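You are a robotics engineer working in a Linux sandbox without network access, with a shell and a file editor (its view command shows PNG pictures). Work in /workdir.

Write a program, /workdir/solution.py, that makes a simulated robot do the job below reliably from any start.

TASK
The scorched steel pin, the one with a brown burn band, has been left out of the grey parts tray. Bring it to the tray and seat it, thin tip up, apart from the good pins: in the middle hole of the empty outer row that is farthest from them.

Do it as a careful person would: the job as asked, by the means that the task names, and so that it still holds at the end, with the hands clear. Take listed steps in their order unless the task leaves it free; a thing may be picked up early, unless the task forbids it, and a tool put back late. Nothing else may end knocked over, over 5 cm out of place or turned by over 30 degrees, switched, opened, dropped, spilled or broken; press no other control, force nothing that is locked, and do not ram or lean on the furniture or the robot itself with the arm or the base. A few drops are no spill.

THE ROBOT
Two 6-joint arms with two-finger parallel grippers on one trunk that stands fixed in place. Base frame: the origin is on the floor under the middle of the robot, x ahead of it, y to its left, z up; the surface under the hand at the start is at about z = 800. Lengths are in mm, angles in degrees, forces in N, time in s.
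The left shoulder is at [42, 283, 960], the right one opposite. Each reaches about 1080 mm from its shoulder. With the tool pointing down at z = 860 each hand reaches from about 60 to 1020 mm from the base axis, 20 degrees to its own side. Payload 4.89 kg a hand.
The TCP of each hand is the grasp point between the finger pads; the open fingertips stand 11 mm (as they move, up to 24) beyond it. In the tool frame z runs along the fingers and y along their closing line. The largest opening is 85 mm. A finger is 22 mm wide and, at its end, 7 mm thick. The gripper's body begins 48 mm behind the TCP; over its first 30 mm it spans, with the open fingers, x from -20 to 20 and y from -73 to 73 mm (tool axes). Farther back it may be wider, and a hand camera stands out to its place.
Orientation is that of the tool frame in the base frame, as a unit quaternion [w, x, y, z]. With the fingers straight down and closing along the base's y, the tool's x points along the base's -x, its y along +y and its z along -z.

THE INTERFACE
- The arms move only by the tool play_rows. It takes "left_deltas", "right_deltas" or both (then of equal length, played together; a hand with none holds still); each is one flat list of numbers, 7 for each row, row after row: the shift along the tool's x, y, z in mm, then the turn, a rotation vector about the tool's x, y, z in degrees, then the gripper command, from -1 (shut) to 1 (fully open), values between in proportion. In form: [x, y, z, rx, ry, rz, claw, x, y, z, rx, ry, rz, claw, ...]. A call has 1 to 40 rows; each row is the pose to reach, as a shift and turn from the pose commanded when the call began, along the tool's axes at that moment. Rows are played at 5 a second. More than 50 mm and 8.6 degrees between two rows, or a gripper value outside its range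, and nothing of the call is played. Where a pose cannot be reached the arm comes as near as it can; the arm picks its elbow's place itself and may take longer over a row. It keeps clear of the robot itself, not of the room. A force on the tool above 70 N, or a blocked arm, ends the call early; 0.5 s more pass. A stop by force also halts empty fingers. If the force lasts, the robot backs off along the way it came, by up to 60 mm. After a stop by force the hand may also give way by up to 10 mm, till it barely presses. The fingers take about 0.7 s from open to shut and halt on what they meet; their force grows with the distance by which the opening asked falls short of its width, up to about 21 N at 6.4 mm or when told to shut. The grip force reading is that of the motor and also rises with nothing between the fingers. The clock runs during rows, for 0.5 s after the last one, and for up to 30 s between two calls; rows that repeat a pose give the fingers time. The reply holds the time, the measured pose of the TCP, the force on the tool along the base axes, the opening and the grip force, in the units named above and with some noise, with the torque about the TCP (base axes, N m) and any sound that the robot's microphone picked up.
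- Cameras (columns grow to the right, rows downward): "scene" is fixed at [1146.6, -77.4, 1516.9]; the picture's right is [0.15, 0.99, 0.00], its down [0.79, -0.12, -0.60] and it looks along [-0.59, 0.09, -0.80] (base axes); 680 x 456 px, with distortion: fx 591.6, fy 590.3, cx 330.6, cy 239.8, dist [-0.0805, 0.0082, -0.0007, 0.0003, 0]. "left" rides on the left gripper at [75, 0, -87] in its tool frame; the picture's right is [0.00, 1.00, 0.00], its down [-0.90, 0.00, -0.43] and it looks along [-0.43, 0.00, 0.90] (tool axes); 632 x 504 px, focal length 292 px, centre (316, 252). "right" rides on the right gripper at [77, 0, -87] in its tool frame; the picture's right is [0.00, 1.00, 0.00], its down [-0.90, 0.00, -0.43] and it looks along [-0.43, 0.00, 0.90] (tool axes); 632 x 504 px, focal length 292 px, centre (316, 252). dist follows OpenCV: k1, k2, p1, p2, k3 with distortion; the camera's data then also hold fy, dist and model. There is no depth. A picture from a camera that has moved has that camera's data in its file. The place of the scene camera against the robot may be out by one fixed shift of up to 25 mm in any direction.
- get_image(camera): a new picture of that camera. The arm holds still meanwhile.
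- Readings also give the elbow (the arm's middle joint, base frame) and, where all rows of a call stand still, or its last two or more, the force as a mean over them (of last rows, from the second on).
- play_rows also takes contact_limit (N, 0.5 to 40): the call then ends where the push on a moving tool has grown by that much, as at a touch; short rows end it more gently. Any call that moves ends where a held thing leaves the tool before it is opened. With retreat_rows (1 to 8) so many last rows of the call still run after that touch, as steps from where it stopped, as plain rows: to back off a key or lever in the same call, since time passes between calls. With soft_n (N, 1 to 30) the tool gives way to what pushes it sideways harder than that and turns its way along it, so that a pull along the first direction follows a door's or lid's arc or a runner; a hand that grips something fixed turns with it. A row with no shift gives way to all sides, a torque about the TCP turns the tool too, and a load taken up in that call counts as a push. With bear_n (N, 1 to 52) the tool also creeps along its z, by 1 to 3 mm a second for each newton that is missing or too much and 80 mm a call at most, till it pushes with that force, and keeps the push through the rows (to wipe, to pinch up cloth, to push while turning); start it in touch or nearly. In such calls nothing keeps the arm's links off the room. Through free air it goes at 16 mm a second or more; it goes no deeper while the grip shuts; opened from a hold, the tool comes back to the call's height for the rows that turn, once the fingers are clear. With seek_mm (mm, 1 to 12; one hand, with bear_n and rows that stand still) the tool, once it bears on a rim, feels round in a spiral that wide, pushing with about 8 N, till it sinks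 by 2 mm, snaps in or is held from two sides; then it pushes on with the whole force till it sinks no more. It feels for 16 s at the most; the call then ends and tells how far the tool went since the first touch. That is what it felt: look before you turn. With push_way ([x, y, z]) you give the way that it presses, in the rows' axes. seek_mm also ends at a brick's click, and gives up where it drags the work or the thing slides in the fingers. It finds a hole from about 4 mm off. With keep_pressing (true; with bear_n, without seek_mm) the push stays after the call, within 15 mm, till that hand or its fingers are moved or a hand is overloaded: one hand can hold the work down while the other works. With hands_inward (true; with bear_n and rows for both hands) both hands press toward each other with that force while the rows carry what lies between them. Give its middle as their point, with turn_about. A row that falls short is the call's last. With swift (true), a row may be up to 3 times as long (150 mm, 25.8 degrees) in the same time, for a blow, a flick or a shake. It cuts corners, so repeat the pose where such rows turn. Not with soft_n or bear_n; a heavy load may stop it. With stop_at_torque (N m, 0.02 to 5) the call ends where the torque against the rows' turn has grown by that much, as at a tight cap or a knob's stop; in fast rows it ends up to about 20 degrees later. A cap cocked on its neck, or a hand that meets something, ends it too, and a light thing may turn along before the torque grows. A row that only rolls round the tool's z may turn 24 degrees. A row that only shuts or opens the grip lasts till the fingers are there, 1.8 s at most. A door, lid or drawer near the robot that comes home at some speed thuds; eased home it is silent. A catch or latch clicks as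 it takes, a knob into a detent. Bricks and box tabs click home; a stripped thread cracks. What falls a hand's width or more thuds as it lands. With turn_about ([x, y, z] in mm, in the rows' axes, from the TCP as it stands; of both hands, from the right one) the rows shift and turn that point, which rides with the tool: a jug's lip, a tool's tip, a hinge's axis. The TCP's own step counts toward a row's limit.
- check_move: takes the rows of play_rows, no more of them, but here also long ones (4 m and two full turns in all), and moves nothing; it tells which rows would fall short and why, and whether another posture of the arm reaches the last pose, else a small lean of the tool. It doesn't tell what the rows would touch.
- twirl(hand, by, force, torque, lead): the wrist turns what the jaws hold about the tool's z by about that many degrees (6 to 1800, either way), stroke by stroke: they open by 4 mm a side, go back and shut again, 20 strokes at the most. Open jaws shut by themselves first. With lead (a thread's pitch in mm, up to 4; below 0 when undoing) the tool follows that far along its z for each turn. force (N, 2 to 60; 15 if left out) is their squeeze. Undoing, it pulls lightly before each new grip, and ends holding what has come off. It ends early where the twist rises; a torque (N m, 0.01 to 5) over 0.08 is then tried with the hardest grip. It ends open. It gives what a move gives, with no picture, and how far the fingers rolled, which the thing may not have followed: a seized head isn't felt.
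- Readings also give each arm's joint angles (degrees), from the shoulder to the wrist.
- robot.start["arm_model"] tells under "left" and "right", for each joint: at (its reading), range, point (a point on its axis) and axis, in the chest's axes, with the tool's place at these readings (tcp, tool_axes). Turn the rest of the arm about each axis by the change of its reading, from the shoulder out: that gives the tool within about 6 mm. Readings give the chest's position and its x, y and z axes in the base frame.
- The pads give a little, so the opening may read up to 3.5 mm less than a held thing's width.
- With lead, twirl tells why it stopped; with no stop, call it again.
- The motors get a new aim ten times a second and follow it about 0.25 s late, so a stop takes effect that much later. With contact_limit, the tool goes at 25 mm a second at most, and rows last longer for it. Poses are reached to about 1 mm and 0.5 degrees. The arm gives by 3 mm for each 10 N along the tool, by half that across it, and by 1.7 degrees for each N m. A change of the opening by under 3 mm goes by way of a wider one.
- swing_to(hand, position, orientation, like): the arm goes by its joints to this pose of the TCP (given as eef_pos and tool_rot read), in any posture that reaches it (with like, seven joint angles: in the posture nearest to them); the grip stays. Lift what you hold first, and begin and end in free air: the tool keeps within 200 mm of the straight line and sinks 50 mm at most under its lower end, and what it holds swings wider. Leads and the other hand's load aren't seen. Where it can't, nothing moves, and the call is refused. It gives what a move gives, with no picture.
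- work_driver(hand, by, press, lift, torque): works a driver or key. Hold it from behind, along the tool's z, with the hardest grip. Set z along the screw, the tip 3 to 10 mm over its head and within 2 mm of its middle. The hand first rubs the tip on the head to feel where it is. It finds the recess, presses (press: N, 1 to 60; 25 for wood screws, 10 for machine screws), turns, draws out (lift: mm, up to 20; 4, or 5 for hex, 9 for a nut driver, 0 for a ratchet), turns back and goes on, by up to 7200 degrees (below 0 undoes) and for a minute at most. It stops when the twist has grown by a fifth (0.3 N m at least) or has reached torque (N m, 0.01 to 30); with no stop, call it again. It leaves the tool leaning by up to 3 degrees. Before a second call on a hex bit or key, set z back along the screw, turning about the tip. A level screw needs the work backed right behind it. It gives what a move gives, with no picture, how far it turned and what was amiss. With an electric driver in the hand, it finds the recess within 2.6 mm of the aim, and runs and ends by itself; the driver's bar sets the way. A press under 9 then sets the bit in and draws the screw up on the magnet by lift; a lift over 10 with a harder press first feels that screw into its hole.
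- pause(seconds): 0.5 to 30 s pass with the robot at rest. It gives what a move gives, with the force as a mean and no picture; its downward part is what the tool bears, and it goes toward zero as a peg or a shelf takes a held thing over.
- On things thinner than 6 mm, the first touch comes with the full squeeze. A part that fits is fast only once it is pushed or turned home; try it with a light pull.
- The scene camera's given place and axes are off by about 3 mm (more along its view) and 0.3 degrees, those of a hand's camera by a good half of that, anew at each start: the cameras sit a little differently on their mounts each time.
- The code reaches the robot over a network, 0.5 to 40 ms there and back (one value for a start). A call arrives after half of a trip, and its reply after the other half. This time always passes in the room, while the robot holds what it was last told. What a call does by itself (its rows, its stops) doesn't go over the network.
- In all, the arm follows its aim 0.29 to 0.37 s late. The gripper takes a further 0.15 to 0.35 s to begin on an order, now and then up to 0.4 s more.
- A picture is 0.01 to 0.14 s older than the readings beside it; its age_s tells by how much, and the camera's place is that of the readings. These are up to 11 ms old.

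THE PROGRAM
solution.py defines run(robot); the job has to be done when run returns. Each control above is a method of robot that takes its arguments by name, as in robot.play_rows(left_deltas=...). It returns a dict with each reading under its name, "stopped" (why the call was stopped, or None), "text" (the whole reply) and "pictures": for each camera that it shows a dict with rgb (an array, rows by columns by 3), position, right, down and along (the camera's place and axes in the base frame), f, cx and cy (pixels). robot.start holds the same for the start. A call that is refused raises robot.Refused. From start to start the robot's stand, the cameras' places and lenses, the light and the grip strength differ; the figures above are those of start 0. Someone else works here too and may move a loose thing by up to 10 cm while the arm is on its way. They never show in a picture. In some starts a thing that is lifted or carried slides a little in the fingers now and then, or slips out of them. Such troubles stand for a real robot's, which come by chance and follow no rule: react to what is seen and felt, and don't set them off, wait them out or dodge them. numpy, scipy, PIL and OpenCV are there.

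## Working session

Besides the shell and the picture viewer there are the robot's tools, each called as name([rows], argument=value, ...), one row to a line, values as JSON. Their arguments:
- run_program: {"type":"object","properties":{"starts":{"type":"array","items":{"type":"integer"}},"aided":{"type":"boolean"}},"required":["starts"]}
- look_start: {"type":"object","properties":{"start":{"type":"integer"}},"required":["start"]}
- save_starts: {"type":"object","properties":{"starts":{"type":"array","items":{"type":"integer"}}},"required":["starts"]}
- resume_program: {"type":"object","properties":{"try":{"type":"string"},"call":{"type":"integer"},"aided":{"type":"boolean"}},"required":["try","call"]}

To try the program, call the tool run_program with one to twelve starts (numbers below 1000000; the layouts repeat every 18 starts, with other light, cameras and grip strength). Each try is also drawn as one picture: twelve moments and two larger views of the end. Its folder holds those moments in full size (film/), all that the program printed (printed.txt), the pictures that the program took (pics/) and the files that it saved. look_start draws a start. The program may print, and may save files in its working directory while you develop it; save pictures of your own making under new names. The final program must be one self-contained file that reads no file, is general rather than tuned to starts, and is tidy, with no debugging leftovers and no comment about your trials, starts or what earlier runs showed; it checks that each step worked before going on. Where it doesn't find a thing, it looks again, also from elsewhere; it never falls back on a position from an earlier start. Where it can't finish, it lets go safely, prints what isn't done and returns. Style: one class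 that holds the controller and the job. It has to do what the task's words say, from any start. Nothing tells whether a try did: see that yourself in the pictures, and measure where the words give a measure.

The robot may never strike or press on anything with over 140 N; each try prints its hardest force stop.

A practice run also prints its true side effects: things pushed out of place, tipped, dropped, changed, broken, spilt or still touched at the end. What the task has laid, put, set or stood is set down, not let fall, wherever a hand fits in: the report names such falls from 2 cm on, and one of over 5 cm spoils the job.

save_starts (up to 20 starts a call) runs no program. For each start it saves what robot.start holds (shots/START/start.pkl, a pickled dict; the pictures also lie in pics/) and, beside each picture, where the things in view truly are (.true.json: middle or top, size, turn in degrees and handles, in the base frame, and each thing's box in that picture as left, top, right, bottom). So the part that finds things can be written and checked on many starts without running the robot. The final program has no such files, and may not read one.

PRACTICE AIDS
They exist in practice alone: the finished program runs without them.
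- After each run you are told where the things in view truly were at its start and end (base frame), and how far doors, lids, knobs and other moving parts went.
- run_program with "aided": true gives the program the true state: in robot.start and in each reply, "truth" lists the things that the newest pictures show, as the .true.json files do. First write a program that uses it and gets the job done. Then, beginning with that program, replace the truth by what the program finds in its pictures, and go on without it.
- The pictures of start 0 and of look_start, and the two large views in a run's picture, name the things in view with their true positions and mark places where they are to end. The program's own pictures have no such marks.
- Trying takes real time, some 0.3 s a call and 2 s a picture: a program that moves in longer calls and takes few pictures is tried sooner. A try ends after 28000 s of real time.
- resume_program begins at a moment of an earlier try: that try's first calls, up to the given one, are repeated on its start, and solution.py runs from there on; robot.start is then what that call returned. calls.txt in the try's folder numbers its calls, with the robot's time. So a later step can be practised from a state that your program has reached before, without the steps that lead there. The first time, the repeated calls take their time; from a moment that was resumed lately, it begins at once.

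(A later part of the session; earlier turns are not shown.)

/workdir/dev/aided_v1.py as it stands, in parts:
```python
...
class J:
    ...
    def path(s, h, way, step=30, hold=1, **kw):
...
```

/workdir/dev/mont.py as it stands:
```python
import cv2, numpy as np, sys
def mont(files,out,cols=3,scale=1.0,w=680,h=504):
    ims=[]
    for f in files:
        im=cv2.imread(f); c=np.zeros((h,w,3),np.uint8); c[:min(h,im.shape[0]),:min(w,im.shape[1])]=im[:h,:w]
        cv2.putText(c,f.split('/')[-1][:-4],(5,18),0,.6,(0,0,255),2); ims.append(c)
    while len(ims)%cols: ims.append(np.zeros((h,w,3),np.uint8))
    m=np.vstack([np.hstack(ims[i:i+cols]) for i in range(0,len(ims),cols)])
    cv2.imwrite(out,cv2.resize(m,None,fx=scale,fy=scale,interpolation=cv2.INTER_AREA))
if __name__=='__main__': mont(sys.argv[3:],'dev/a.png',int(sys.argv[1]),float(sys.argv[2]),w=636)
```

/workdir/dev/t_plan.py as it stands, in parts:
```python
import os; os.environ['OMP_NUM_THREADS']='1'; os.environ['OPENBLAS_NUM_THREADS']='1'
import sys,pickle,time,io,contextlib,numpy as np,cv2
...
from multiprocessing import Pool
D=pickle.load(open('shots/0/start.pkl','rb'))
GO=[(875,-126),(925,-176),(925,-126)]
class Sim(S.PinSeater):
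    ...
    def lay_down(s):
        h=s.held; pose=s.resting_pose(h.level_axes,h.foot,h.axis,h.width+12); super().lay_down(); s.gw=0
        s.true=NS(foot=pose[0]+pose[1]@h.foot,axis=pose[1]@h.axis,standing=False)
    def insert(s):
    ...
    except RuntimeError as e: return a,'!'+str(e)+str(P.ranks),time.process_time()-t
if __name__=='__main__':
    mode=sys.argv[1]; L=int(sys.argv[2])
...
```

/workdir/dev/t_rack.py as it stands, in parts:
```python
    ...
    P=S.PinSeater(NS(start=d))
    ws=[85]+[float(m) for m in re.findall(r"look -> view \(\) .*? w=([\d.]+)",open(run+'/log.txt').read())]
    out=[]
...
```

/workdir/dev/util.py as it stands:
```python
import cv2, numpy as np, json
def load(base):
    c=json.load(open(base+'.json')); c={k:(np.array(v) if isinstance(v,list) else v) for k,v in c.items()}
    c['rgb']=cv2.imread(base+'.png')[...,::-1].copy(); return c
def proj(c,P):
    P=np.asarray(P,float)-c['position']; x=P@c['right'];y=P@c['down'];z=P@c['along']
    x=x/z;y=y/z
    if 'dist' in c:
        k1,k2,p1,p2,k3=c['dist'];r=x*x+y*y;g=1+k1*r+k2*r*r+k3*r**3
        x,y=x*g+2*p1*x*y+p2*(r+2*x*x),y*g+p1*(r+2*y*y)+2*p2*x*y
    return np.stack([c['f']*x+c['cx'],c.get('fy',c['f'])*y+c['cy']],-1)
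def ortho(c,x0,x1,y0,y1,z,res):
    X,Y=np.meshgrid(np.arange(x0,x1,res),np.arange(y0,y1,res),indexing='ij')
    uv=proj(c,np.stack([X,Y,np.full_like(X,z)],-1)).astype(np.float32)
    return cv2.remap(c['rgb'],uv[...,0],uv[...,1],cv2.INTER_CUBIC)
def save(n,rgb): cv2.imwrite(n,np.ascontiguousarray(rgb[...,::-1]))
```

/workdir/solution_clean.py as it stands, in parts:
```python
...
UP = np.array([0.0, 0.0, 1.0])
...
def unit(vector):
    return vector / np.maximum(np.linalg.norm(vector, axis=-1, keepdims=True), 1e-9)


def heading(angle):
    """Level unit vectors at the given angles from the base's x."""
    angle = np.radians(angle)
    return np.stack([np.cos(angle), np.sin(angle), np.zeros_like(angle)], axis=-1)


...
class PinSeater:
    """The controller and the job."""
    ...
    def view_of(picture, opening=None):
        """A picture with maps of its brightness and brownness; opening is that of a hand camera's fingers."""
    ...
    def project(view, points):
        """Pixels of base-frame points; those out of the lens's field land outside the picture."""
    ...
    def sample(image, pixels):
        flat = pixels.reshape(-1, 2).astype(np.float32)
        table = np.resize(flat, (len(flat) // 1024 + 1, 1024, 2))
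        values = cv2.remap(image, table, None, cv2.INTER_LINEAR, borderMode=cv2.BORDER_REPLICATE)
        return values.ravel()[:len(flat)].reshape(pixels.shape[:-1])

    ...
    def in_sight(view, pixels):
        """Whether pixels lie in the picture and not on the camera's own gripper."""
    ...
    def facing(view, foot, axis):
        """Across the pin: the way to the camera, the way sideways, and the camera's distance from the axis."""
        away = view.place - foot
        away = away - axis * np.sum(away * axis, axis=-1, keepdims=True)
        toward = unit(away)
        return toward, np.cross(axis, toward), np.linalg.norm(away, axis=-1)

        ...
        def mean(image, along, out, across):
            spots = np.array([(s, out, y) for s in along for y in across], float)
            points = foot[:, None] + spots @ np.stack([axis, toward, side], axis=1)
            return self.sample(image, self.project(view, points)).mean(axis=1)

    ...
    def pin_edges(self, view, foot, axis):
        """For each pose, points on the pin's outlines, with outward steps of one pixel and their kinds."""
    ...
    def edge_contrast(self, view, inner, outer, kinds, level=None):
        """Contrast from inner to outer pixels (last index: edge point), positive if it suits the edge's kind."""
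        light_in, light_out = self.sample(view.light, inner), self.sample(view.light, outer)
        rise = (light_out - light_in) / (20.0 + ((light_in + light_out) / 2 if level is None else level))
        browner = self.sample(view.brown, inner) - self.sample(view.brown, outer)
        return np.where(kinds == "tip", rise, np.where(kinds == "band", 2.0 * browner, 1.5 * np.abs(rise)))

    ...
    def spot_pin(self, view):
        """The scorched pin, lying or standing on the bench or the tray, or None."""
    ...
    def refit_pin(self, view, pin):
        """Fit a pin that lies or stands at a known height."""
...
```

```bash
cd /workdir && f(){ sed -e 's/ F\[[^]]*\]//; s/ \[[0-9.]*s\]$//; s/stopped in row/row/; s/(left hand): the force.*//; s/standing=False//; s/look -> view/look/; s/play -> /play /' | cut -c1-170; }; sed -n '1,/=== staged/p' runs/011_start200/log.txt | f | grep -v "choose_grip ->" | sed -n '6,200p' | head -80; grep -B3 slipped runs/011_start210/log.txt | f; tail -3 runs/011_start210/calls.txt
```

```text
7.1 find_tray -> None {origin=[927.8,-126.8,836.7] yaw=0.81 first_filled_row=6} rack {middle=[813.9,269.7,0.0] yaw=89.63 half=[62.0,37.0] top=825.00}
7.1 spot_pin -> {foot=[877.9,150.9,806.0] axis=[-1.0,0.0,0.0] match=0.89261323 } 
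11.1 play False n=5 rows=12 {} at [868.5, 151.3, 917.8] w85.2 q7 9.4 
11.1 look () {} n=6 w=85.2 shifts= TRUE [848.0, 150.0, 806.0] -90.0 90
11.1 spot_pin -> {foot=[880.8,149.7,806.0] axis=[-1.0,0.01,0.0] match=0.82759863 } 
16.8 play False n=7 rows=17 {} at [849.8, 150.4, 860.3] w76.5 q7 99.2 
16.8 look () {'fingers_as_marks': True} n=8 w=76.5 shifts=[] TRUE [848.0, 150.0, 806.0] -90.0 90
16.8 spot_pin -> {foot=[879.9,144.9,806.0] axis=[-1.0,0.07,-0.0] match=0.78991336 } 
19.8 play False n=9 rows=2 {} at [847.2, 146.9, 859.3] w76.5 q7 96.1 
22.3 play False n=10 rows=9 {'contact_limit': 4} at [847.3, 148.2, 823.1] w76.5 q7 96.1 
25.3 play True n=11 rows=19 {'contact_limit': 3} at [847.7, 148.5, 814.2] w76.5 q7 96.1 row 13 
26.4 play False n=12 rows=2 {} at [848.0, 146.1, 819.0] w76.5 q7 96.2 
26.4 look () {'fingers_as_marks': True} n=13 w=76.5 shifts=[] TRUE [848.0, 150.0, 806.0] -90.0 90
26.4 close_in -> {foot=[880.2,143.6,806.6] axis=[-1.0,0.07,-0.0] match=0.7360937 } 
28.9 play False n=14 rows=5 {} at [848.1, 146.3, 819.1] w65.1 q7 96.2 
30.8 play !! the pin slipped out of the fingers
32.5 play False n=16 rows=5 {} at [847.7, 146.1, 844.9] w53.3 q7 96.2 
34.3 play False n=17 rows=6 {} at [848.2, 145.5, 895.3] w53.3 q7 96.2 
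38.5 play False n=18 rows=17 {} at [864.4, 147.8, 931.5] w85.1 q7 9.8 
38.5 look () {} n=19 w=85.1 shifts= TRUE [849.0, 153.0, 806.0] -93.0 90
38.5 spot_pin -> {foot=[882.1,155.1,806.0] axis=[-1.0,-0.01,0.0] match=0.7952699 } 
44.4 play False n=20 rows=18 {} at [849.7, 153.8, 859.3] w76.5 q7 100.0 
44.4 look () {'fingers_as_marks': True} n=21 w=76.5 shifts=[] TRUE [849.0, 153.0, 806.0] -93.0 90
44.4 spot_pin -> {foot=[881.0,146.2,806.0] axis=[-0.99,0.12,-0.0] match=0.8223477 } 
47.2 play False n=22 rows=4 {} at [848.0, 150.5, 859.7] w76.5 q7 93.1 
47.2 look () {'fingers_as_marks': True} n=23 w=76.5 shifts=[] TRUE [849.0, 153.0, 806.0] -93.0 90
47.2 spot_pin -> {foot=[880.6,150.0,806.0] axis=[-1.0,0.06,0.0] match=0.85040486 } 
49.9 play False n=24 rows=2 {} at [848.1, 151.8, 859.8] w76.5 q7 96.0 
52.3 play False n=25 rows=9 {'contact_limit': 4} at [848.5, 152.0, 824.4] w76.5 q7 96.0 
55.5 play True n=26 rows=20 {'contact_limit': 3} at [847.6, 151.8, 814.2] w76.5 q7 96.0 row 13 
56.6 play False n=27 rows=2 {} at [848.2, 152.4, 818.3] w76.5 q7 95.9 
56.6 look () {'fingers_as_marks': True} n=28 w=76.5 shifts=[] TRUE [849.0, 153.0, 806.0] -93.0 90
57.9 play False n=29 rows=2 {} at [848.5, 150.9, 819.1] w76.5 q7 95.9 
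58.9 play False n=30 rows=2 {} at [848.2, 151.0, 818.1] w76.5 q7 96.5 
58.9 close_in -> {foot=[880.9,150.3,806.6] axis=[-1.0,0.03,-0.0] match=0.6804383 } 
61.2 play False n=31 rows=5 {} at [848.2, 151.0, 818.3] w64.9 q7 96.5 
62.8 play False n=32 rows=5 {} at [848.9, 151.5, 843.6] w64.9 q7 96.5 
65.0 play !! the pin slipped out of the fingers
66.6 play False n=34 rows=5 {} at [813.8, 199.2, 877.4] w53.3 q7 94.9 
68.5 play False n=35 rows=6 {} at [813.2, 199.7, 926.8] w53.3 q7 94.9 
72.6 play False n=36 rows=17 {} at [831.7, 199.4, 932.2] w85.2 q7 6.4 
72.6 look () {} n=37 w=85.2 shifts= TRUE [842.0, 200.0, 806.0] 88.0 90
72.6 spot_pin -> {foot=[874.6,198.6,806.0] axis=[-1.0,0.05,0.0] match=0.8555007 } 
72.6 choose_grip !! the hand has no room to grip the pin where it lies
75.3 play False n=38 rows=5 {} at [831.6, 199.4, 932.2] w85.2 q7 6.4 
77.2 play False n=39 rows=6 {} at [832.0, 198.3, 982.7] w85.2 q7 6.5 
78.7 play False n=40 rows=4 {} at [859.2, 202.5, 937.3] w85.2 q7 6.1 
78.7 look () {} n=41 w=85.2 shifts= TRUE [842.0, 200.0, 806.0] 88.0 90
78.7 spot_pin -> None 
81.3 play False n=42 rows=7 {} at [825.8, 199.2, 1052.2] w85.2 q7 6.6 
81.3 look () {} n=43 w=85.2 shifts= TRUE [842.0, 200.0, 806.0] 88.0 90
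81.3 spot_pin -> {foot=[875.4,198.3,806.0] axis=[-1.0,0.05,0.0] match=0.83694804 } 
84.2 play False n=44 rows=8 {} at [864.1, 200.1, 917.2] w85.2 q7 6.2 
84.2 look () {} n=45 w=85.2 shifts= TRUE [842.0, 200.0, 806.0] 88.0 90
84.2 spot_pin -> None 
84.2 look ('scene',) {} n=46 w=85.2 shifts= TRUE [842.0, 200.0, 806.0] 88.0 90
84.2 spot_pin -> {foot=[828.6,183.6,806.0] axis=[-0.3,0.95,0.0] match=0.68410707 } 
86.5 play False n=47 rows=4 {} at [843.5, 217.8, 919.3] w85.2 q7 5.1 
86.5 look () {} n=48 w=85.2 shifts= TRUE [842.0, 200.0, 806.0] 88.0 90
86.5 spot_pin -> {foot=[874.9,198.9,806.0] axis=[-1.0,0.05,0.0] match=0.84380245 } 
86.5 choose_grip !! the hand has no room to grip the pin where it lies
89.2 play False n=49 rows=5 {} at [843.5, 217.8, 919.3] w85.2 q7 5.1 
91.1 play False n=50 rows=6 {} at [843.8, 218.6, 970.6] w85.2 q7 5.0 
97.6 play True n=51 rows=20 {'contact_limit': 4} at [817.6, 198.7, 836.4] w85.2 q7 6.7 row 19 
98.8 play True n=52 rows=17 {'contact_limit': 3} at [817.7, 198.8, 836.6] w85.2 q7 6.7 row 3 
100.9 play False n=53 rows=5 {} at [818.2, 199.4, 840.6] w73.3 q7 6.8 
103.7 play False n=54 rows=11 {} at [817.3, 198.7, 897.0] w72.6 q7 6.7 
107.0 play False n=55 rows=13 {} at [600.8, 230.5, 1053.8] w85.4 q7 5.9 
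======== staged
22.9 close_in -> {foot=[828.6,150.2,806.1] axis=[-1.0,-0.01,0.0] match=0.8422396 } 
25.3 play False n=14 rows=5 {} at [787.5, 149.7, 827.8] w12.0 q7 11.6 
27.1 play False n=15 rows=5 {} at [787.2, 150.9, 852.8] w12.0 q7 11.5 
32.3 play !! the pin slipped out of the fingers
14 25.3 s play_rows
15 27.1 s play_rows
16 32.3 s play_rows
```

View /workdir/runs/011_start200/film.png

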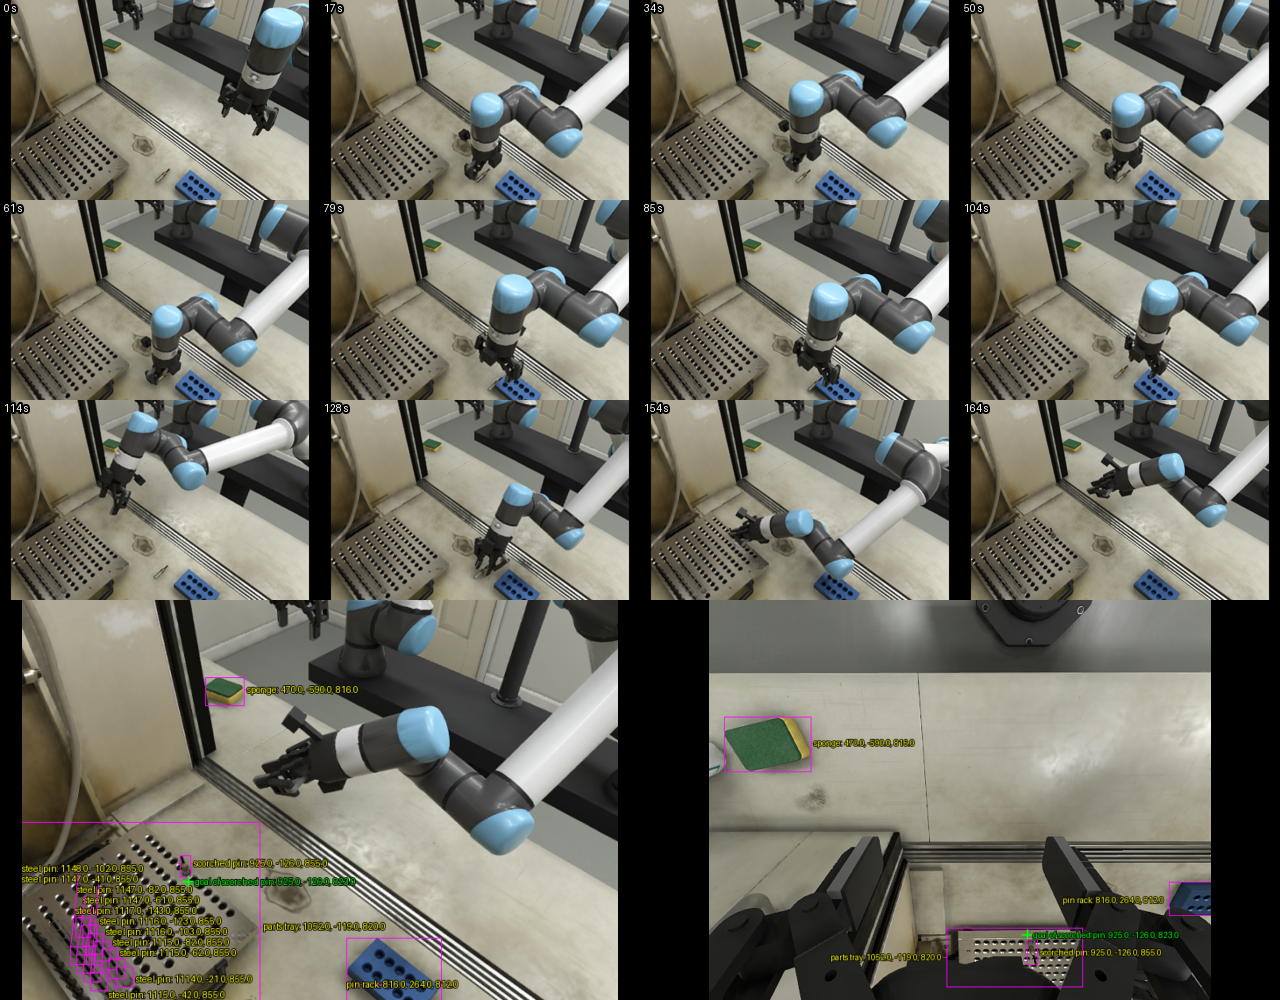

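```bash
cd /workdir && cat > dev/f.sh <<'E'
sed -e 's/ F\[[^]]*\]//; s/ \[[0-9.]*s\]$//; s/stopped in row/row/; s/(left hand): the force.*//; s/standing=False//; s/look -> view/look/; s/play -> /play /; s/ rack {.*//; s/ q7 [-0-9.]*//; s/{.fingers_as_marks.: True}/M/' | cut -c1-160
E
sed -n '/=== staged/,$p' runs/011_start211/log.txt | sh dev/f.sh | sed -n '7,18p'; echo; sed -n '/=== staged/,$p' runs/011_start201/log.txt | sh dev/f.sh | grep -v "^[0-9.]* play F" | awk 'NR>3' | uniq -f1 | grep -v "look () {}" | head -44;  ls runs/011_start211/pics/*left.png | sed -n 7,12p;  ls runs/011_start201/pics/*left.png | sed -n 8,16p
```

```text
61.5 find_tray -> None {origin=[921.3,-176.5,838.0] yaw=0.92 first_filled_row=6}
61.5 spot_pin -> {foot=[712.1,-10.9,806.0] axis=[-0.21,0.98,-0.0] match=0.8365587 } 
64.8 play False n=32 rows=9 {} at [729.0, 21.8, 918.5] w85.3 
64.8 look () {} n=33 w=85.3 shifts= TRUE [708.0, 22.0, 806.0] -170.0 90
64.8 spot_pin -> {foot=[698.1,-11.2,806.0] axis=[0.15,0.99,0.0] match=0.75085247 } 
64.8 choose_grip -> {place=[704.5,30.1,827.3] along=36.50 width=12.00 opening=32.00 for_seating=True rank=0} 
70.4 play False n=34 rows=21 {} at [705.7, 29.0, 871.2] w31.5 
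70.4 look () M n=35 w=31.5 shifts=[] TRUE [708.0, 22.0, 806.0] -170.0 90
70.4 spot_pin -> None 
72.4 play False n=36 rows=5 {} at [705.7, 29.1, 871.2] w31.5 
74.2 play False n=37 rows=6 {} at [706.5, 29.9, 920.7] w31.5 
79.1 play False n=38 rows=21 {} at [722.9, 22.6, 937.6] w84.6 

75.0 find_tray -> None {origin=[875.8,-124.9,837.5] yaw=0.98 first_filled_row=6}
75.0 spot_pin -> None 
75.0 spot_pin -> {foot=[889.0,-79.2,806.0] axis=[-0.97,0.24,0.0] match=0.83040893 } 
78.2 spot_pin -> None 
80.5 spot_pin -> {foot=[891.8,-100.5,843.5] axis=[0.09,1.0,-0.0] match=0.6856784 } 
83.4 spot_pin -> {foot=[925.5,-71.5,843.5] axis=[-0.98,0.19,-0.0] match=0.8106966 } 
83.4 choose_grip -> {place=[884.4,-63.8,864.7] along=36.50 width=12.00 opening=32.00 for_seating=True rank=0} 
86.2 look () M n=45 w=31.5 shifts=['[2.5,-2.2]'] TRUE [893.0, -66.0, 846.0] -100.0 90
86.2 spot_pin -> None 
92.5 spot_pin -> None 
95.3 spot_pin -> None 
95.3 look ('scene',) {} n=52 w=85.4 shifts= TRUE [893.0, -66.0, 846.0] -100.0 90
95.3 spot_pin -> {foot=[889.0,-79.2,806.0] axis=[-0.97,0.24,0.0] match=0.8334623 } 
99.5 spot_pin -> None 
99.5 look ('right',) {} n=55 w=85.4 shifts= TRUE [893.0, -66.0, 846.0] -100.0 90
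99.5 spot_pin -> None 
102.1 spot_pin -> None 
104.3 spot_pin -> None 
107.3 spot_pin -> None 
109.8 spot_pin -> None 
113.5 spot_pin -> {foot=[902.9,-102.9,843.5] axis=[-0.05,1.0,-0.0] match=0.70321727 } 
116.8 spot_pin -> None 
120.4 spot_pin -> {foot=[930.0,-72.0,843.5] axis=[-0.98,0.22,-0.0] match=0.7643165 } 
123.7 spot_pin -> None 
127.6 spot_pin -> None 
130.2 spot_pin -> None 
134.2 spot_pin -> None 
138.1 spot_pin -> {foot=[1212.7,-217.9,806.0] axis=[0.99,0.12,0.0] match=0.675498 } 
143.4 spot_pin -> None 
146.7 spot_pin -> None 
151.6 spot_pin -> None 
153.8 spot_pin -> {foot=[1259.4,-151.5,806.0] axis=[-0.69,0.72,0.0] match=0.61856216 } 
158.4 spot_pin -> None 
162.3 spot_pin -> None 
167.7 spot_pin -> {foot=[928.1,-75.7,843.5] axis=[-0.98,0.18,-0.0] match=0.825248 } 
172.1 spot_pin -> None 
176.5 spot_pin -> None 
181.0 spot_pin -> None 
189.6 spot_pin -> None 
192.6 spot_pin -> None 
192.6 look ('scene',) {} n=106 w=85.4 shifts= TRUE [893.0, -66.0, 846.0] -100.0 90
192.6 spot_pin -> {foot=[888.9,-79.1,806.0] axis=[-0.97,0.24,0.0] match=0.8317281 } 
196.7 spot_pin -> None 
196.7 look ('right',) {} n=109 w=85.4 shifts= TRUE [893.0, -66.0, 846.0] -100.0 90
runs/011_start211/pics/039_left.png
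runs/011_start211/pics/041_left.png
runs/011_start211/pics/044_left.png
runs/011_start211/pics/049_left.png
runs/011_start211/pics/052_left.png
runs/011_start211/pics/057_left.png
runs/011_start201/pics/042_left.png
runs/011_start201/pics/047_left.png
runs/011_start201/pics/049_left.png
runs/011_start201/pics/052_left.png
runs/011_start201/pics/054_left.png
runs/011_start201/pics/057_left.png
runs/011_start201/pics/062_left.png
runs/011_start201/pics/064_left.png
runs/011_start201/pics/067_left.png
```

```bash
cd /workdir && python3 dev/mont.py 3 0.8 runs/011_start211/pics/0{41,44}_left.png runs/011_start201/pics/0{49,52,54,57}_left.png
```

```text
(no output)
```

View /workdir/dev/a.png

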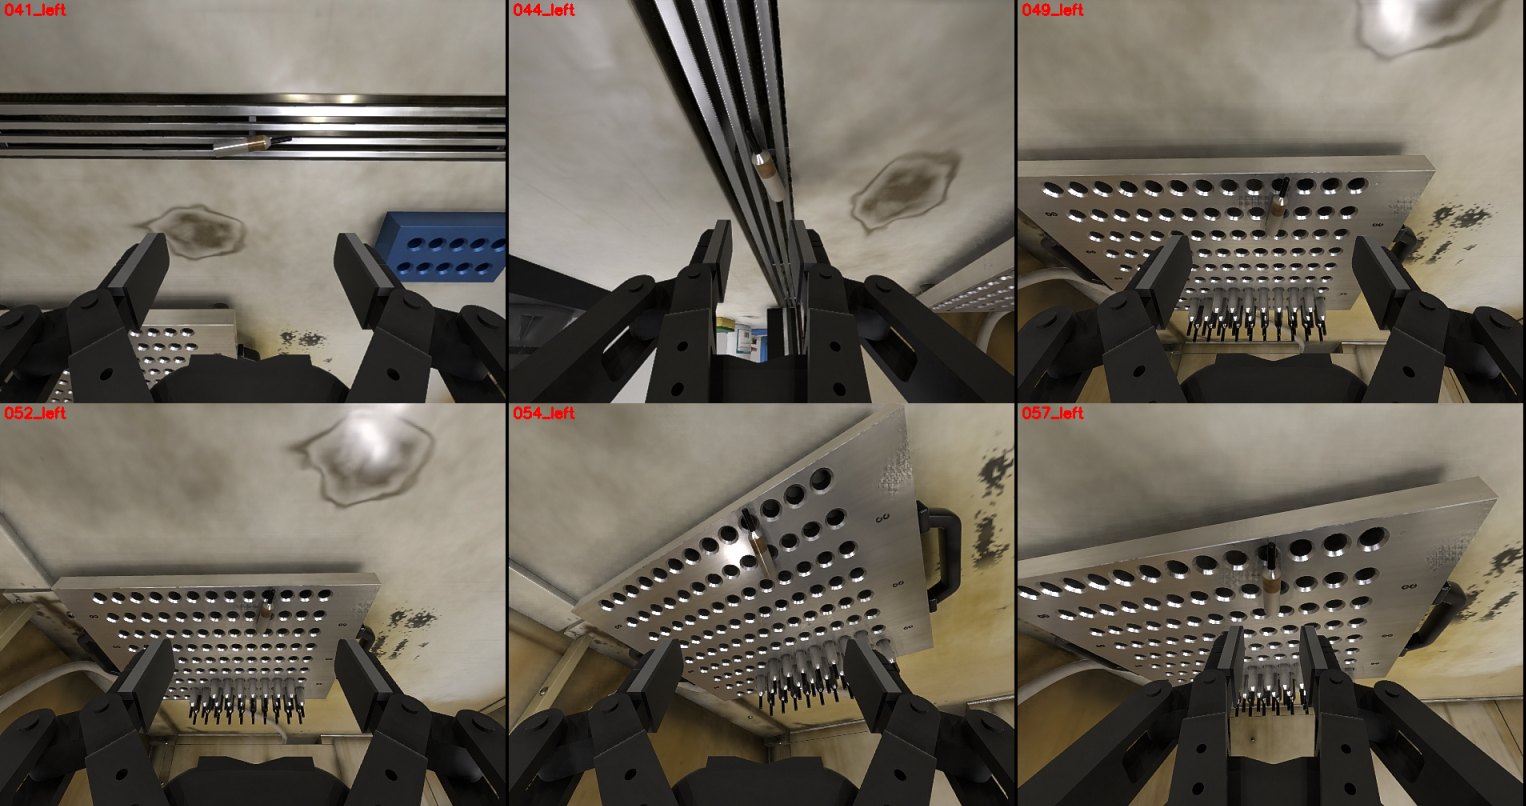

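```bash
cd /workdir && cat > dev/mkset.py <<'E'
import re,glob,pickle,json,os,numpy as np
items=[]
for run in sorted(glob.glob('runs/01*')):
    if not os.path.exists(run+'/log.txt'): continue
    log=open(run+'/log.txt').read().split('\n')
    looks=[l for l in log if ' look -> ' in l]
    pics=sorted(p for p in glob.glob(run+'/pics/*.png') if not p.split('/')[-1].startswith('000'))
    # pictures taken by staging itself (scene,right,left) come just before the marker
    if any('staged' in l for l in log):
        k=sum(' look -> ' in l for l in log[:[i for i,l in enumerate(log) if 'staged' in l][0]]); pics=pics[:k]+pics[k+3:]
    if len(pics)!=len(looks): print('skip',run,len(pics),len(looks)); continue
    g=re.search(r"origin=\[([-\d.,]+)\]",'\n'.join(log)); goal=np.array(eval(g.group(1)))
    for p,l in zip(pics,looks):
        m=re.search(r"TRUE (\[.*?\]) (\S+) (\S+)",l); w=float(re.search(r" w=([\d.]+)",l).group(1))
        cam=p.split('_')[-1][:-4]
        if w<13 and cam=='left': continue
        items.append(dict(p=p[:-4],w=None if cam=='scene' else (w if cam=='left' else 85),goal=goal,true=None if not m else (np.array(eval(m.group(1))),float(m.group(2)) if m.group(2)!='None' else 0,float(m.group(3)))))
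pickle.dump(items,open('dev/set.pkl','wb')); print(len(items),sum(i['true'] is not None for i in items))
E
python3 dev/mkset.py; cat > dev/t_spot.py <<'E'
import os; os.environ['OMP_NUM_THREADS']='1'; os.environ['OPENBLAS_NUM_THREADS']='1'
import sys,pickle,numpy as np,cv2,collections
cv2.setNumThreads(1)
sys.path[:0]=['dev','.']
from util import load
import solution_clean as S
from solution_clean import *
from types import SimpleNamespace as NS
from multiprocessing import Pool
D=pickle.load(open('shots/0/start.pkl','rb')); P=S.PinSeater(NS(start=D))
def job(it):
    P.tray=NS(origin=it['goal'],yaw=1.0,first_filled_row=6)
    v=P.view_of(load(it['p']),it['w']); pin=P.spot_pin(v); t=it['true']
    vis=False
    if t is not None:
        ax=UP if t[2]<45 else heading(t[1]-90.)
        px=P.project(v,t[0]+np.outer([-32,0,32],ax)); vis=P.in_sight(v,px).all()
    if pin is None: return 'miss' if vis else 'none'
    if t is None: return 'FALSE'
    mid=pin.foot+32.5*pin.axis
    d=np.linalg.norm(np.cross(mid-t[0],unit(t[0]-v.place))); far=np.linalg.norm(t[0]-v.place)
    if d>8+far/60 or abs(pin.axis@ax)<0.96: return 'FALSE'
    return 'ok' if abs(mid[2]-t[0][2])<6 else 'level'
if __name__=='__main__':
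    I=pickle.load(open('dev/set.pkl','rb')); R=Pool(2).map(job,I,4)
    by=collections.defaultdict(collections.Counter)
    for it,r in zip(I,R): by[it['p'].split('/')[1]][r]+=1
    for k,c in by.items(): print(k,dict(c))
    print(collections.Counter(R)); print([it['p'][5:].replace('/pics','')+':'+r for it,r in zip(I,R) if r in('FALSE','level')])
    pickle.dump(R,open('dev/res.pkl','wb'))
E
time python3 dev/t_spot.py
```

```text
193 193
010_start200 {'none': 1, 'ok': 3}
010_start201 {'none': 2, 'ok': 10}
010_start202 {'none': 1, 'ok': 11}
010_start203 {'none': 2, 'ok': 6, 'miss': 1}
010_start205 {'none': 1, 'ok': 3}
010_start206 {'none': 1, 'ok': 3}
010_start208 {'none': 1, 'ok': 3}
010_start209 {'none': 1, 'ok': 8}
011_start200 {'none': 2, 'ok': 14, 'miss': 2, 'FALSE': 1}
011_start201 {'none': 13, 'ok': 15, 'miss': 15, 'FALSE': 5, 'level': 2}
011_start204 {'none': 1, 'ok': 13, 'miss': 1}
011_start206 {'none': 1, 'ok': 4}
011_start207 {'none': 1, 'ok': 12}
011_start210 {'none': 1, 'ok': 3}
011_start211 {'none': 2, 'ok': 3, 'FALSE': 12, 'miss': 12}
Counter({'ok': 111, 'none': 31, 'miss': 31, 'FALSE': 18, 'level': 2})
['011_start200/059_scene:FALSE', '011_start201/052_left:FALSE', '011_start201/065_scene:level', '011_start201/078_left:FALSE', '011_start201/080_left:FALSE', '011_start201/098_left:FALSE', '011_start201/107_left:FALSE', '011_start201/130_scene:level', '011_start211/041_left:FALSE', '011_start211/049_left:FALSE', '011_start211/057_left:FALSE', '011_start211/065_left:FALSE', '011_start211/073_left:FALSE', '011_start211/080_left:FALSE', '011_start211/088_left:FALSE', '011_start211/095_left:FALSE', '011_start211/103_left:FALSE', '011_start211/110_left:FALSE', '011_start211/117_left:FALSE', '011_start211/124_left:FALSE']
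real	0m41.858s
user	1m18.613s
sys	0m2.370s
```

```bash
cd /workdir && cat > dev/t_feat.py <<'E'
exec(open('dev/t_spot.py').read().split('def job')[0])
def feats(view,foot,axis):
    toward, side, _ = P.facing(view, foot, axis)
    def smp(image, along, out, across):
        spots = np.array([(s, out, y) for s in along for y in across], float)
        points = foot[:, None] + spots @ np.stack([axis, toward, side], axis=1)
        return P.sample(image, P.project(view, points)).reshape(len(foot),len(along),len(across))
    m=lambda a:a.mean(axis=(1,2))
    tip,band,body=(53,57,61),(31.5,35,38.5),(10,17,24)
    T=smp(view.tone,tip,0,(0,)); B=smp(view.brown,band,5,(-3,0,3)); Bb=smp(view.brown,body,5,(-3,0,3)); Bt=smp(view.tone,body,5,(-3,0,3))
    bt=np.minimum(m(smp(view.tone,tip,0,(-4.5,))),m(smp(view.tone,tip,0,(4.5,))))
    bb=[m(smp(view.brown,band,0,(y,))) for y in(-9,9)]
    sh=m(smp(view.brown,(44.5,),4,(-1.5,0,1.5))); sht=m(smp(view.tone,(44.5,),4,(-1.5,0,1.5)))
    Tm=T.max(axis=(1,2)); Bm=B.mean(axis=2).min(axis=1)
    return np.stack([bt-m(T),Bt.mean(axis=2).min(axis=1)-Tm,Bm-Bb.mean(axis=2).max(axis=1),m(B)-np.mean(bb,axis=0),m(B)-np.maximum(*bb),m(smp(view.tone,band,5,(-3,0,3)))-Tm,m(B)-sh,sht-Tm,m(B)-m(smp(view.brown,tip,0,(0,)))],1)
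def like(view,foot,axis):
    f=feats(view,foot,axis); c=np.stack([0.6+f[:,0]/1.6,f[:,1]/.6,f[:,2]/.2,f[:,3]/.25],0)
    return 0.8*np.minimum(c.min(0),1.5)+0.2*np.minimum(c,2.5).mean(0)
def job(it):
    P.tray=NS(origin=it['goal'],yaw=1.0,first_filled_row=6)
    v=P.view_of(load(it['p']),it['w']); t=it['true']; ax=UP if t[2]<45 else heading(t[1]-90.)
    out=[]; rf=S.PinSeater.refit_pin
    def refit(view,pin):
        f=rf(P,view,pin); mid=f.foot+32.5*f.axis
        d=np.linalg.norm(np.cross(mid-t[0],unit(t[0]-v.place))); far=np.linalg.norm(t[0]-v.place)
        good=d<8+far/60 and abs(f.axis@ax)>0.96
        pts,st,k=P.pin_edges(view,f.foot[None],f.axis[None]); i,o=(P.project(view,pts+s*1.5*st) for s in(-1,1)); e=np.tanh(P.edge_contrast(view,i,o,k)/.4)[0]
        out.append((it['p'],good,abs(mid[2]-t[0][2])<6,np.linalg.norm(mid-v.place),f.match,[e[k==n].mean() for n in('tip','band','steel')],feats(view,f.foot[None],f.axis[None])[0],like(view,f.foot[None],f.axis[None])[0])); return f
    P.refit_pin=refit; P.pin_likeness=like; P.spot_pin(v); return out
if __name__=='__main__':
    I=pickle.load(open('dev/set.pkl','rb')); R=sum(Pool(2).map(job,I,4),[]); pickle.dump(R,open('dev/feat.pkl','wb'))
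    np.set_printoptions(precision=2,suppress=True,linewidth=200)
    names='match tip band steel besT bodyT bodyB besB besBmax bandT shB shT tipB like'.split(); print(names)
    X=np.array([[r[4],*r[5],*r[6],r[7]] for r in R]); g=np.array([r[1] and r[2] for r in R]); b=~np.array([r[1] for r in R]); hard=np.array(['011_start201' in r[0] or '011_start211' in r[0] for r in R])
    for n,m,q in(('easy',g&~hard,(2,10,50)),('hard',g&hard,(2,10,50)),('false',b,(50,90,98))):
        print(n,m.sum()); print(np.percentile(X[m],q,axis=0))
    print(len({r[0] for r in R if r[1] and r[2]}))
E
time python3 dev/t_feat.py
```

```text
['match', 'tip', 'band', 'steel', 'besT', 'bodyT', 'bodyB', 'besB', 'besBmax', 'bandT', 'shB', 'shT', 'tipB', 'like']
easy 263
[[ 0.58  0.7   0.49  0.29  0.12  0.4   0.17  0.25  0.23 -0.    0.28  0.49  0.31  0.6 ]
 [ 0.73  0.92  0.71  0.35  0.53  0.57  0.25  0.32  0.3   0.2   0.31  0.91  0.34  0.84]
 [ 0.81  0.98  0.88  0.48  1.22  1.07  0.33  0.49  0.46  0.76  0.51  1.59  0.5   1.36]]
hard 72
[[0.49 0.57 0.21 0.41 0.   0.68 0.21 0.31 0.29 0.36 0.21 0.51 0.35 0.79]
 [0.5  0.62 0.26 0.47 0.2  0.77 0.24 0.34 0.33 0.45 0.27 0.95 0.38 0.9 ]
 [0.79 0.83 0.83 0.64 0.78 1.51 0.35 0.49 0.47 1.06 0.53 1.91 0.49 1.15]]
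false 1271
[[0.26 0.24 0.3  0.23 0.04 0.63 0.15 0.18 0.1  0.31 0.07 0.34 0.2  0.5 ]
 [0.49 0.59 0.53 0.59 1.13 1.13 0.31 0.4  0.32 1.12 0.3  1.2  0.4  0.82]
 [0.75 0.81 0.8  0.71 1.72 1.34 0.43 0.54 0.53 1.39 0.45 1.68 0.48 1.33]]
122
real	1m4.812s
user	2m4.622s
sys	0m2.134s
```

```bash
cd /workdir && cat > /tmp/a.py <<'E'
import pickle,numpy as np,collections
R=pickle.load(open('dev/feat.pkl','rb')); I=pickle.load(open('dev/set.pkl','rb')); res=dict(zip([i['p'] for i in I],pickle.load(open('dev/res.pkl','rb'))))
by=collections.defaultdict(list)
for r in R: by[r[0]].append(r)
def like(f):
    c=np.array([0.6+f[0]/1.6,f[1]/.6,f[2]/.2,f[4]/.25,f[6]/.25,f[7]/.7]); return 0.8*min(c.min(),1.5)+0.2*np.minimum(c,2.5).mean()
for name,sc in (('m+.3l',lambda r:r[4]+.3*min(r[7],1.3)),('m+.5l2',lambda r:r[4]+.5*min(like(r[6]),1.2)),('m*l2',lambda r:r[4]*min(like(r[6]),1.0))):
    T=[];F=[];L=[]
    for p,c in by.items():
        b=max(c,key=sc); (T if b[1] and b[2] else L if b[1] else F).append((round(float(sc(b)),2),p[9:].replace('/pics',''),int(b[3])))
    print(name,'true',len(T),[t[0] for t in sorted(T)[:25]]); print(' false',sorted(F)[::-1][:9]); print(' level',sorted(L)[::-1][:8])
print([p[9:].replace('/pics','') for p in res if res[p] in('miss','FALSE') and not any(r[1] and r[2] for r in by[p])])
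E
python3 /tmp/a.py
```

```text
m+.3l true 120 [0.86, 0.89, 0.9, 0.92, 1.0, 1.0, 1.01, 1.03, 1.06, 1.06, 1.06, 1.07, 1.07, 1.08, 1.08, 1.08, 1.08, 1.08, 1.09, 1.09, 1.09, 1.09, 1.09, 1.09, 1.1]
 false [(1.17, 'start211/080_left', 220), (1.16, 'start211/117_left', 221), (1.16, 'start211/073_left', 219), (1.16, 'start211/049_left', 219), (1.15, 'start211/057_left', 220), (1.14, 'start211/124_left', 220), (1.14, 'start211/110_left', 220), (1.14, 'start211/103_left', 220), (1.14, 'start211/088_left', 218)]
 level []
m+.5l2 true 118 [0.99, 1.07, 1.07, 1.1, 1.16, 1.18, 1.18, 1.22, 1.22, 1.23, 1.24, 1.25, 1.27, 1.28, 1.28, 1.28, 1.29, 1.29, 1.29, 1.29, 1.29, 1.31, 1.31, 1.31, 1.32]
 false [(1.37, 'start211/117_left', 221), (1.37, 'start211/057_left', 220), (1.36, 'start211/095_left', 219), (1.36, 'start211/049_left', 219), (1.35, 'start211/110_left', 220), (1.35, 'start211/103_left', 220), (1.35, 'start211/088_left', 218), (1.35, 'start211/073_left', 219), (1.34, 'start211/080_left', 220)]
 level [(1.37, 'start201/065_scene', 748), (1.33, 'start201/130_scene', 748)]
m*l2 true 118 [0.44, 0.5, 0.53, 0.56, 0.59, 0.64, 0.64, 0.65, 0.65, 0.68, 0.69, 0.72, 0.73, 0.73, 0.74, 0.75, 0.75, 0.75, 0.76, 0.76, 0.76, 0.76, 0.76, 0.77, 0.77]
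 false [(0.78, 'start211/095_left', 219), (0.78, 'start211/080_left', 220), (0.77, 'start211/117_left', 221), (0.77, 'start211/073_left', 219), (0.77, 'start211/057_left', 220), (0.77, 'start211/049_left', 219), (0.75, 'start211/124_left', 220), (0.75, 'start211/110_left', 220), (0.75, 'start211/103_left', 220)]
 level [(0.83, 'start201/065_scene', 748), (0.82, 'start201/130_scene', 748)]
['start203/051_left', 'start200/059_scene', 'start201/047_left', 'start201/049_left', 'start201/062_left', 'start201/064_left', 'start201/067_left', 'start201/071_left', 'start201/073_left', 'start201/080_left', 'start201/098_left', 'start201/107_left', 'start201/127_left', 'start201/129_left', 'start201/132_left', 'start201/135_left', 'start201/137_left', 'start204/079_left', 'start211/041_left', 'start211/044_left', 'start211/049_left', 'start211/057_left', 'start211/065_left', 'start211/073_left', 'start211/080_left', 'start211/088_left', 'start211/095_left', 'start211/103_left', 'start211/110_left', 'start211/117_left', 'start211/124_left']
```

```bash
cd /workdir && cat > /tmp/a.py <<'E'
exec(open('dev/t_feat.py').read().split('def job')[0])
from util import save
I={i['p'][9:].replace('/pics',''):i for i in pickle.load(open('dev/set.pkl','rb'))}
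ims=[]
np.set_printoptions(precision=2,suppress=True,linewidth=200)
for k in ['start203/051_left','start201/047_left','start201/049_left','start201/062_left','start201/071_left','start204/079_left','start211/041_left','start211/044_left']:
    it=I[k]; c=load(it['p']); v=P.view_of(c,it['w']); t=it['true']; ax=heading(t[1]-90.)
    px=P.project(v,t[0]+np.outer([-32.5,3,32.5],ax)); u,w=px[1].astype(int)
    im=cv2.resize(cv2.getRectSubPix(c['rgb'],(100,100),(int(u),int(w))),None,fx=3.5,fy=3.5,interpolation=cv2.INTER_CUBIC)
    for q in px: cv2.circle(im,tuple(((q-[u,w]+50)*3.5).astype(int)),3,(255,0,0),-1)
    ims.append(im)
    best=None
    for sg in(1,-1):
        f=P.refit_pin(v,NS(foot=t[0]-32.5*ax*sg,axis=ax*sg,standing=False))
        if best is None or f.match>best.match: best=f
    f=best; print(k,f.foot+32.5*f.axis-t[0],f.axis,ax,round(f.match,2),feats(v,f.foot[None],f.axis[None])[0])
save('dev/b.png',np.vstack([np.hstack(ims[:4]),np.hstack(ims[4:])]))
E
python3 /tmp/a.py
```

```text
Traceback (most recent call last):
  File "/tmp/a.py", line 1, in <module>
    exec(open('dev/t_feat.py').read().split('def job')[0])
    ~~~~^^^^^^^^^^^^^^^^^^^^^^^^^^^^^^^^^^^^^^^^^^^^^^^^^^
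  File "<string>", line 1
    exec(open('dev/t_spot.py').read().split('
                                            ^
SyntaxError: unterminated string literal (detected at line 1)
```

View /workdir/dev/b.png

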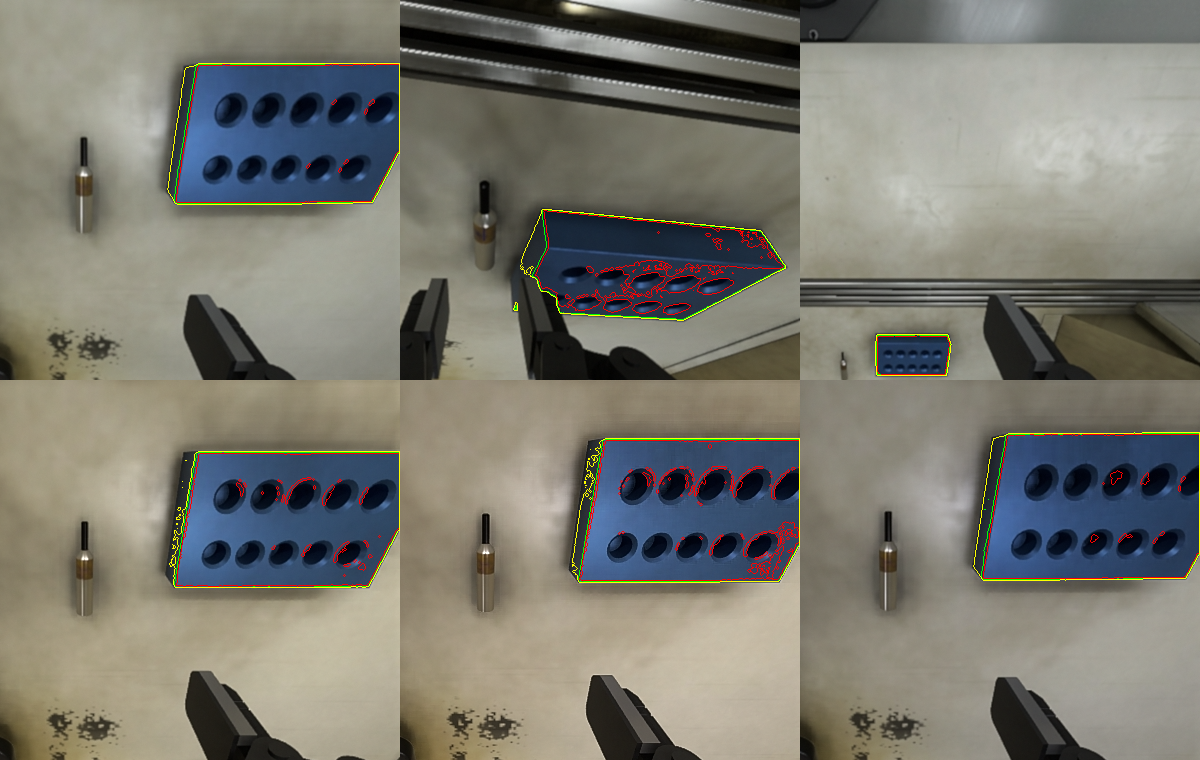

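```bash
cd /workdir && sed -i "1s/.*/exec(open('dev\/t_feat.py').read().split('def job(it)')[0])/" /tmp/a.py && python3 /tmp/a.py
```

```text
start203/051_left [-0.68  1.86 -0.02] [0. 1. 0.] [-0.  1.  0.] 0.67 [0.44 1.61 0.22 0.32 0.3  1.18 0.37 0.87 0.35]
start201/047_left [-1.31  0.82  0.  ] [-0.98  0.18 -0.  ] [-0.98  0.17  0.  ] 0.8 [-0.29  1.    0.32  0.56  0.55  0.62  0.61  1.89  0.52]
start201/049_left [-2.31  0.59 -0.  ] [-0.98  0.18  0.  ] [-0.98  0.17  0.  ] 0.78 [-0.28  1.27  0.32  0.51  0.51  0.79  0.56  1.83  0.49]
start201/062_left [-1.15  0.78 -0.  ] [-0.98  0.18  0.  ] [-0.98  0.17  0.  ] 0.8 [0.22 1.17 0.33 0.58 0.55 0.8  0.61 2.13 0.49]
start201/071_left [-2.12  0.58  0.  ] [-0.98  0.19 -0.  ] [-0.98  0.17  0.  ] 0.76 [-0.26  1.26  0.34  0.52  0.5   0.83  0.57  1.91  0.5 ]
start204/079_left [ 1.21 -2.1   0.03] [-0.98  0.18 -0.  ] [-0.98  0.17  0.  ] 0.82 [1.23 1.61 0.25 0.36 0.36 1.17 0.46 1.59 0.36]
start211/041_left [ 1.7  -0.71  0.  ] [-0.11  0.99  0.  ] [-0.17  0.98  0.  ] 0.59 [ 1.01  1.05  0.14  0.01 -0.19  1.17  0.19  1.07  0.16]
start211/044_left [0.38 1.37 0.  ] [-0.17  0.99 -0.  ] [-0.17  0.98  0.  ] 0.34 [0.56 1.66 0.04 0.37 0.35 1.29 0.24 1.64 0.4 ]
```

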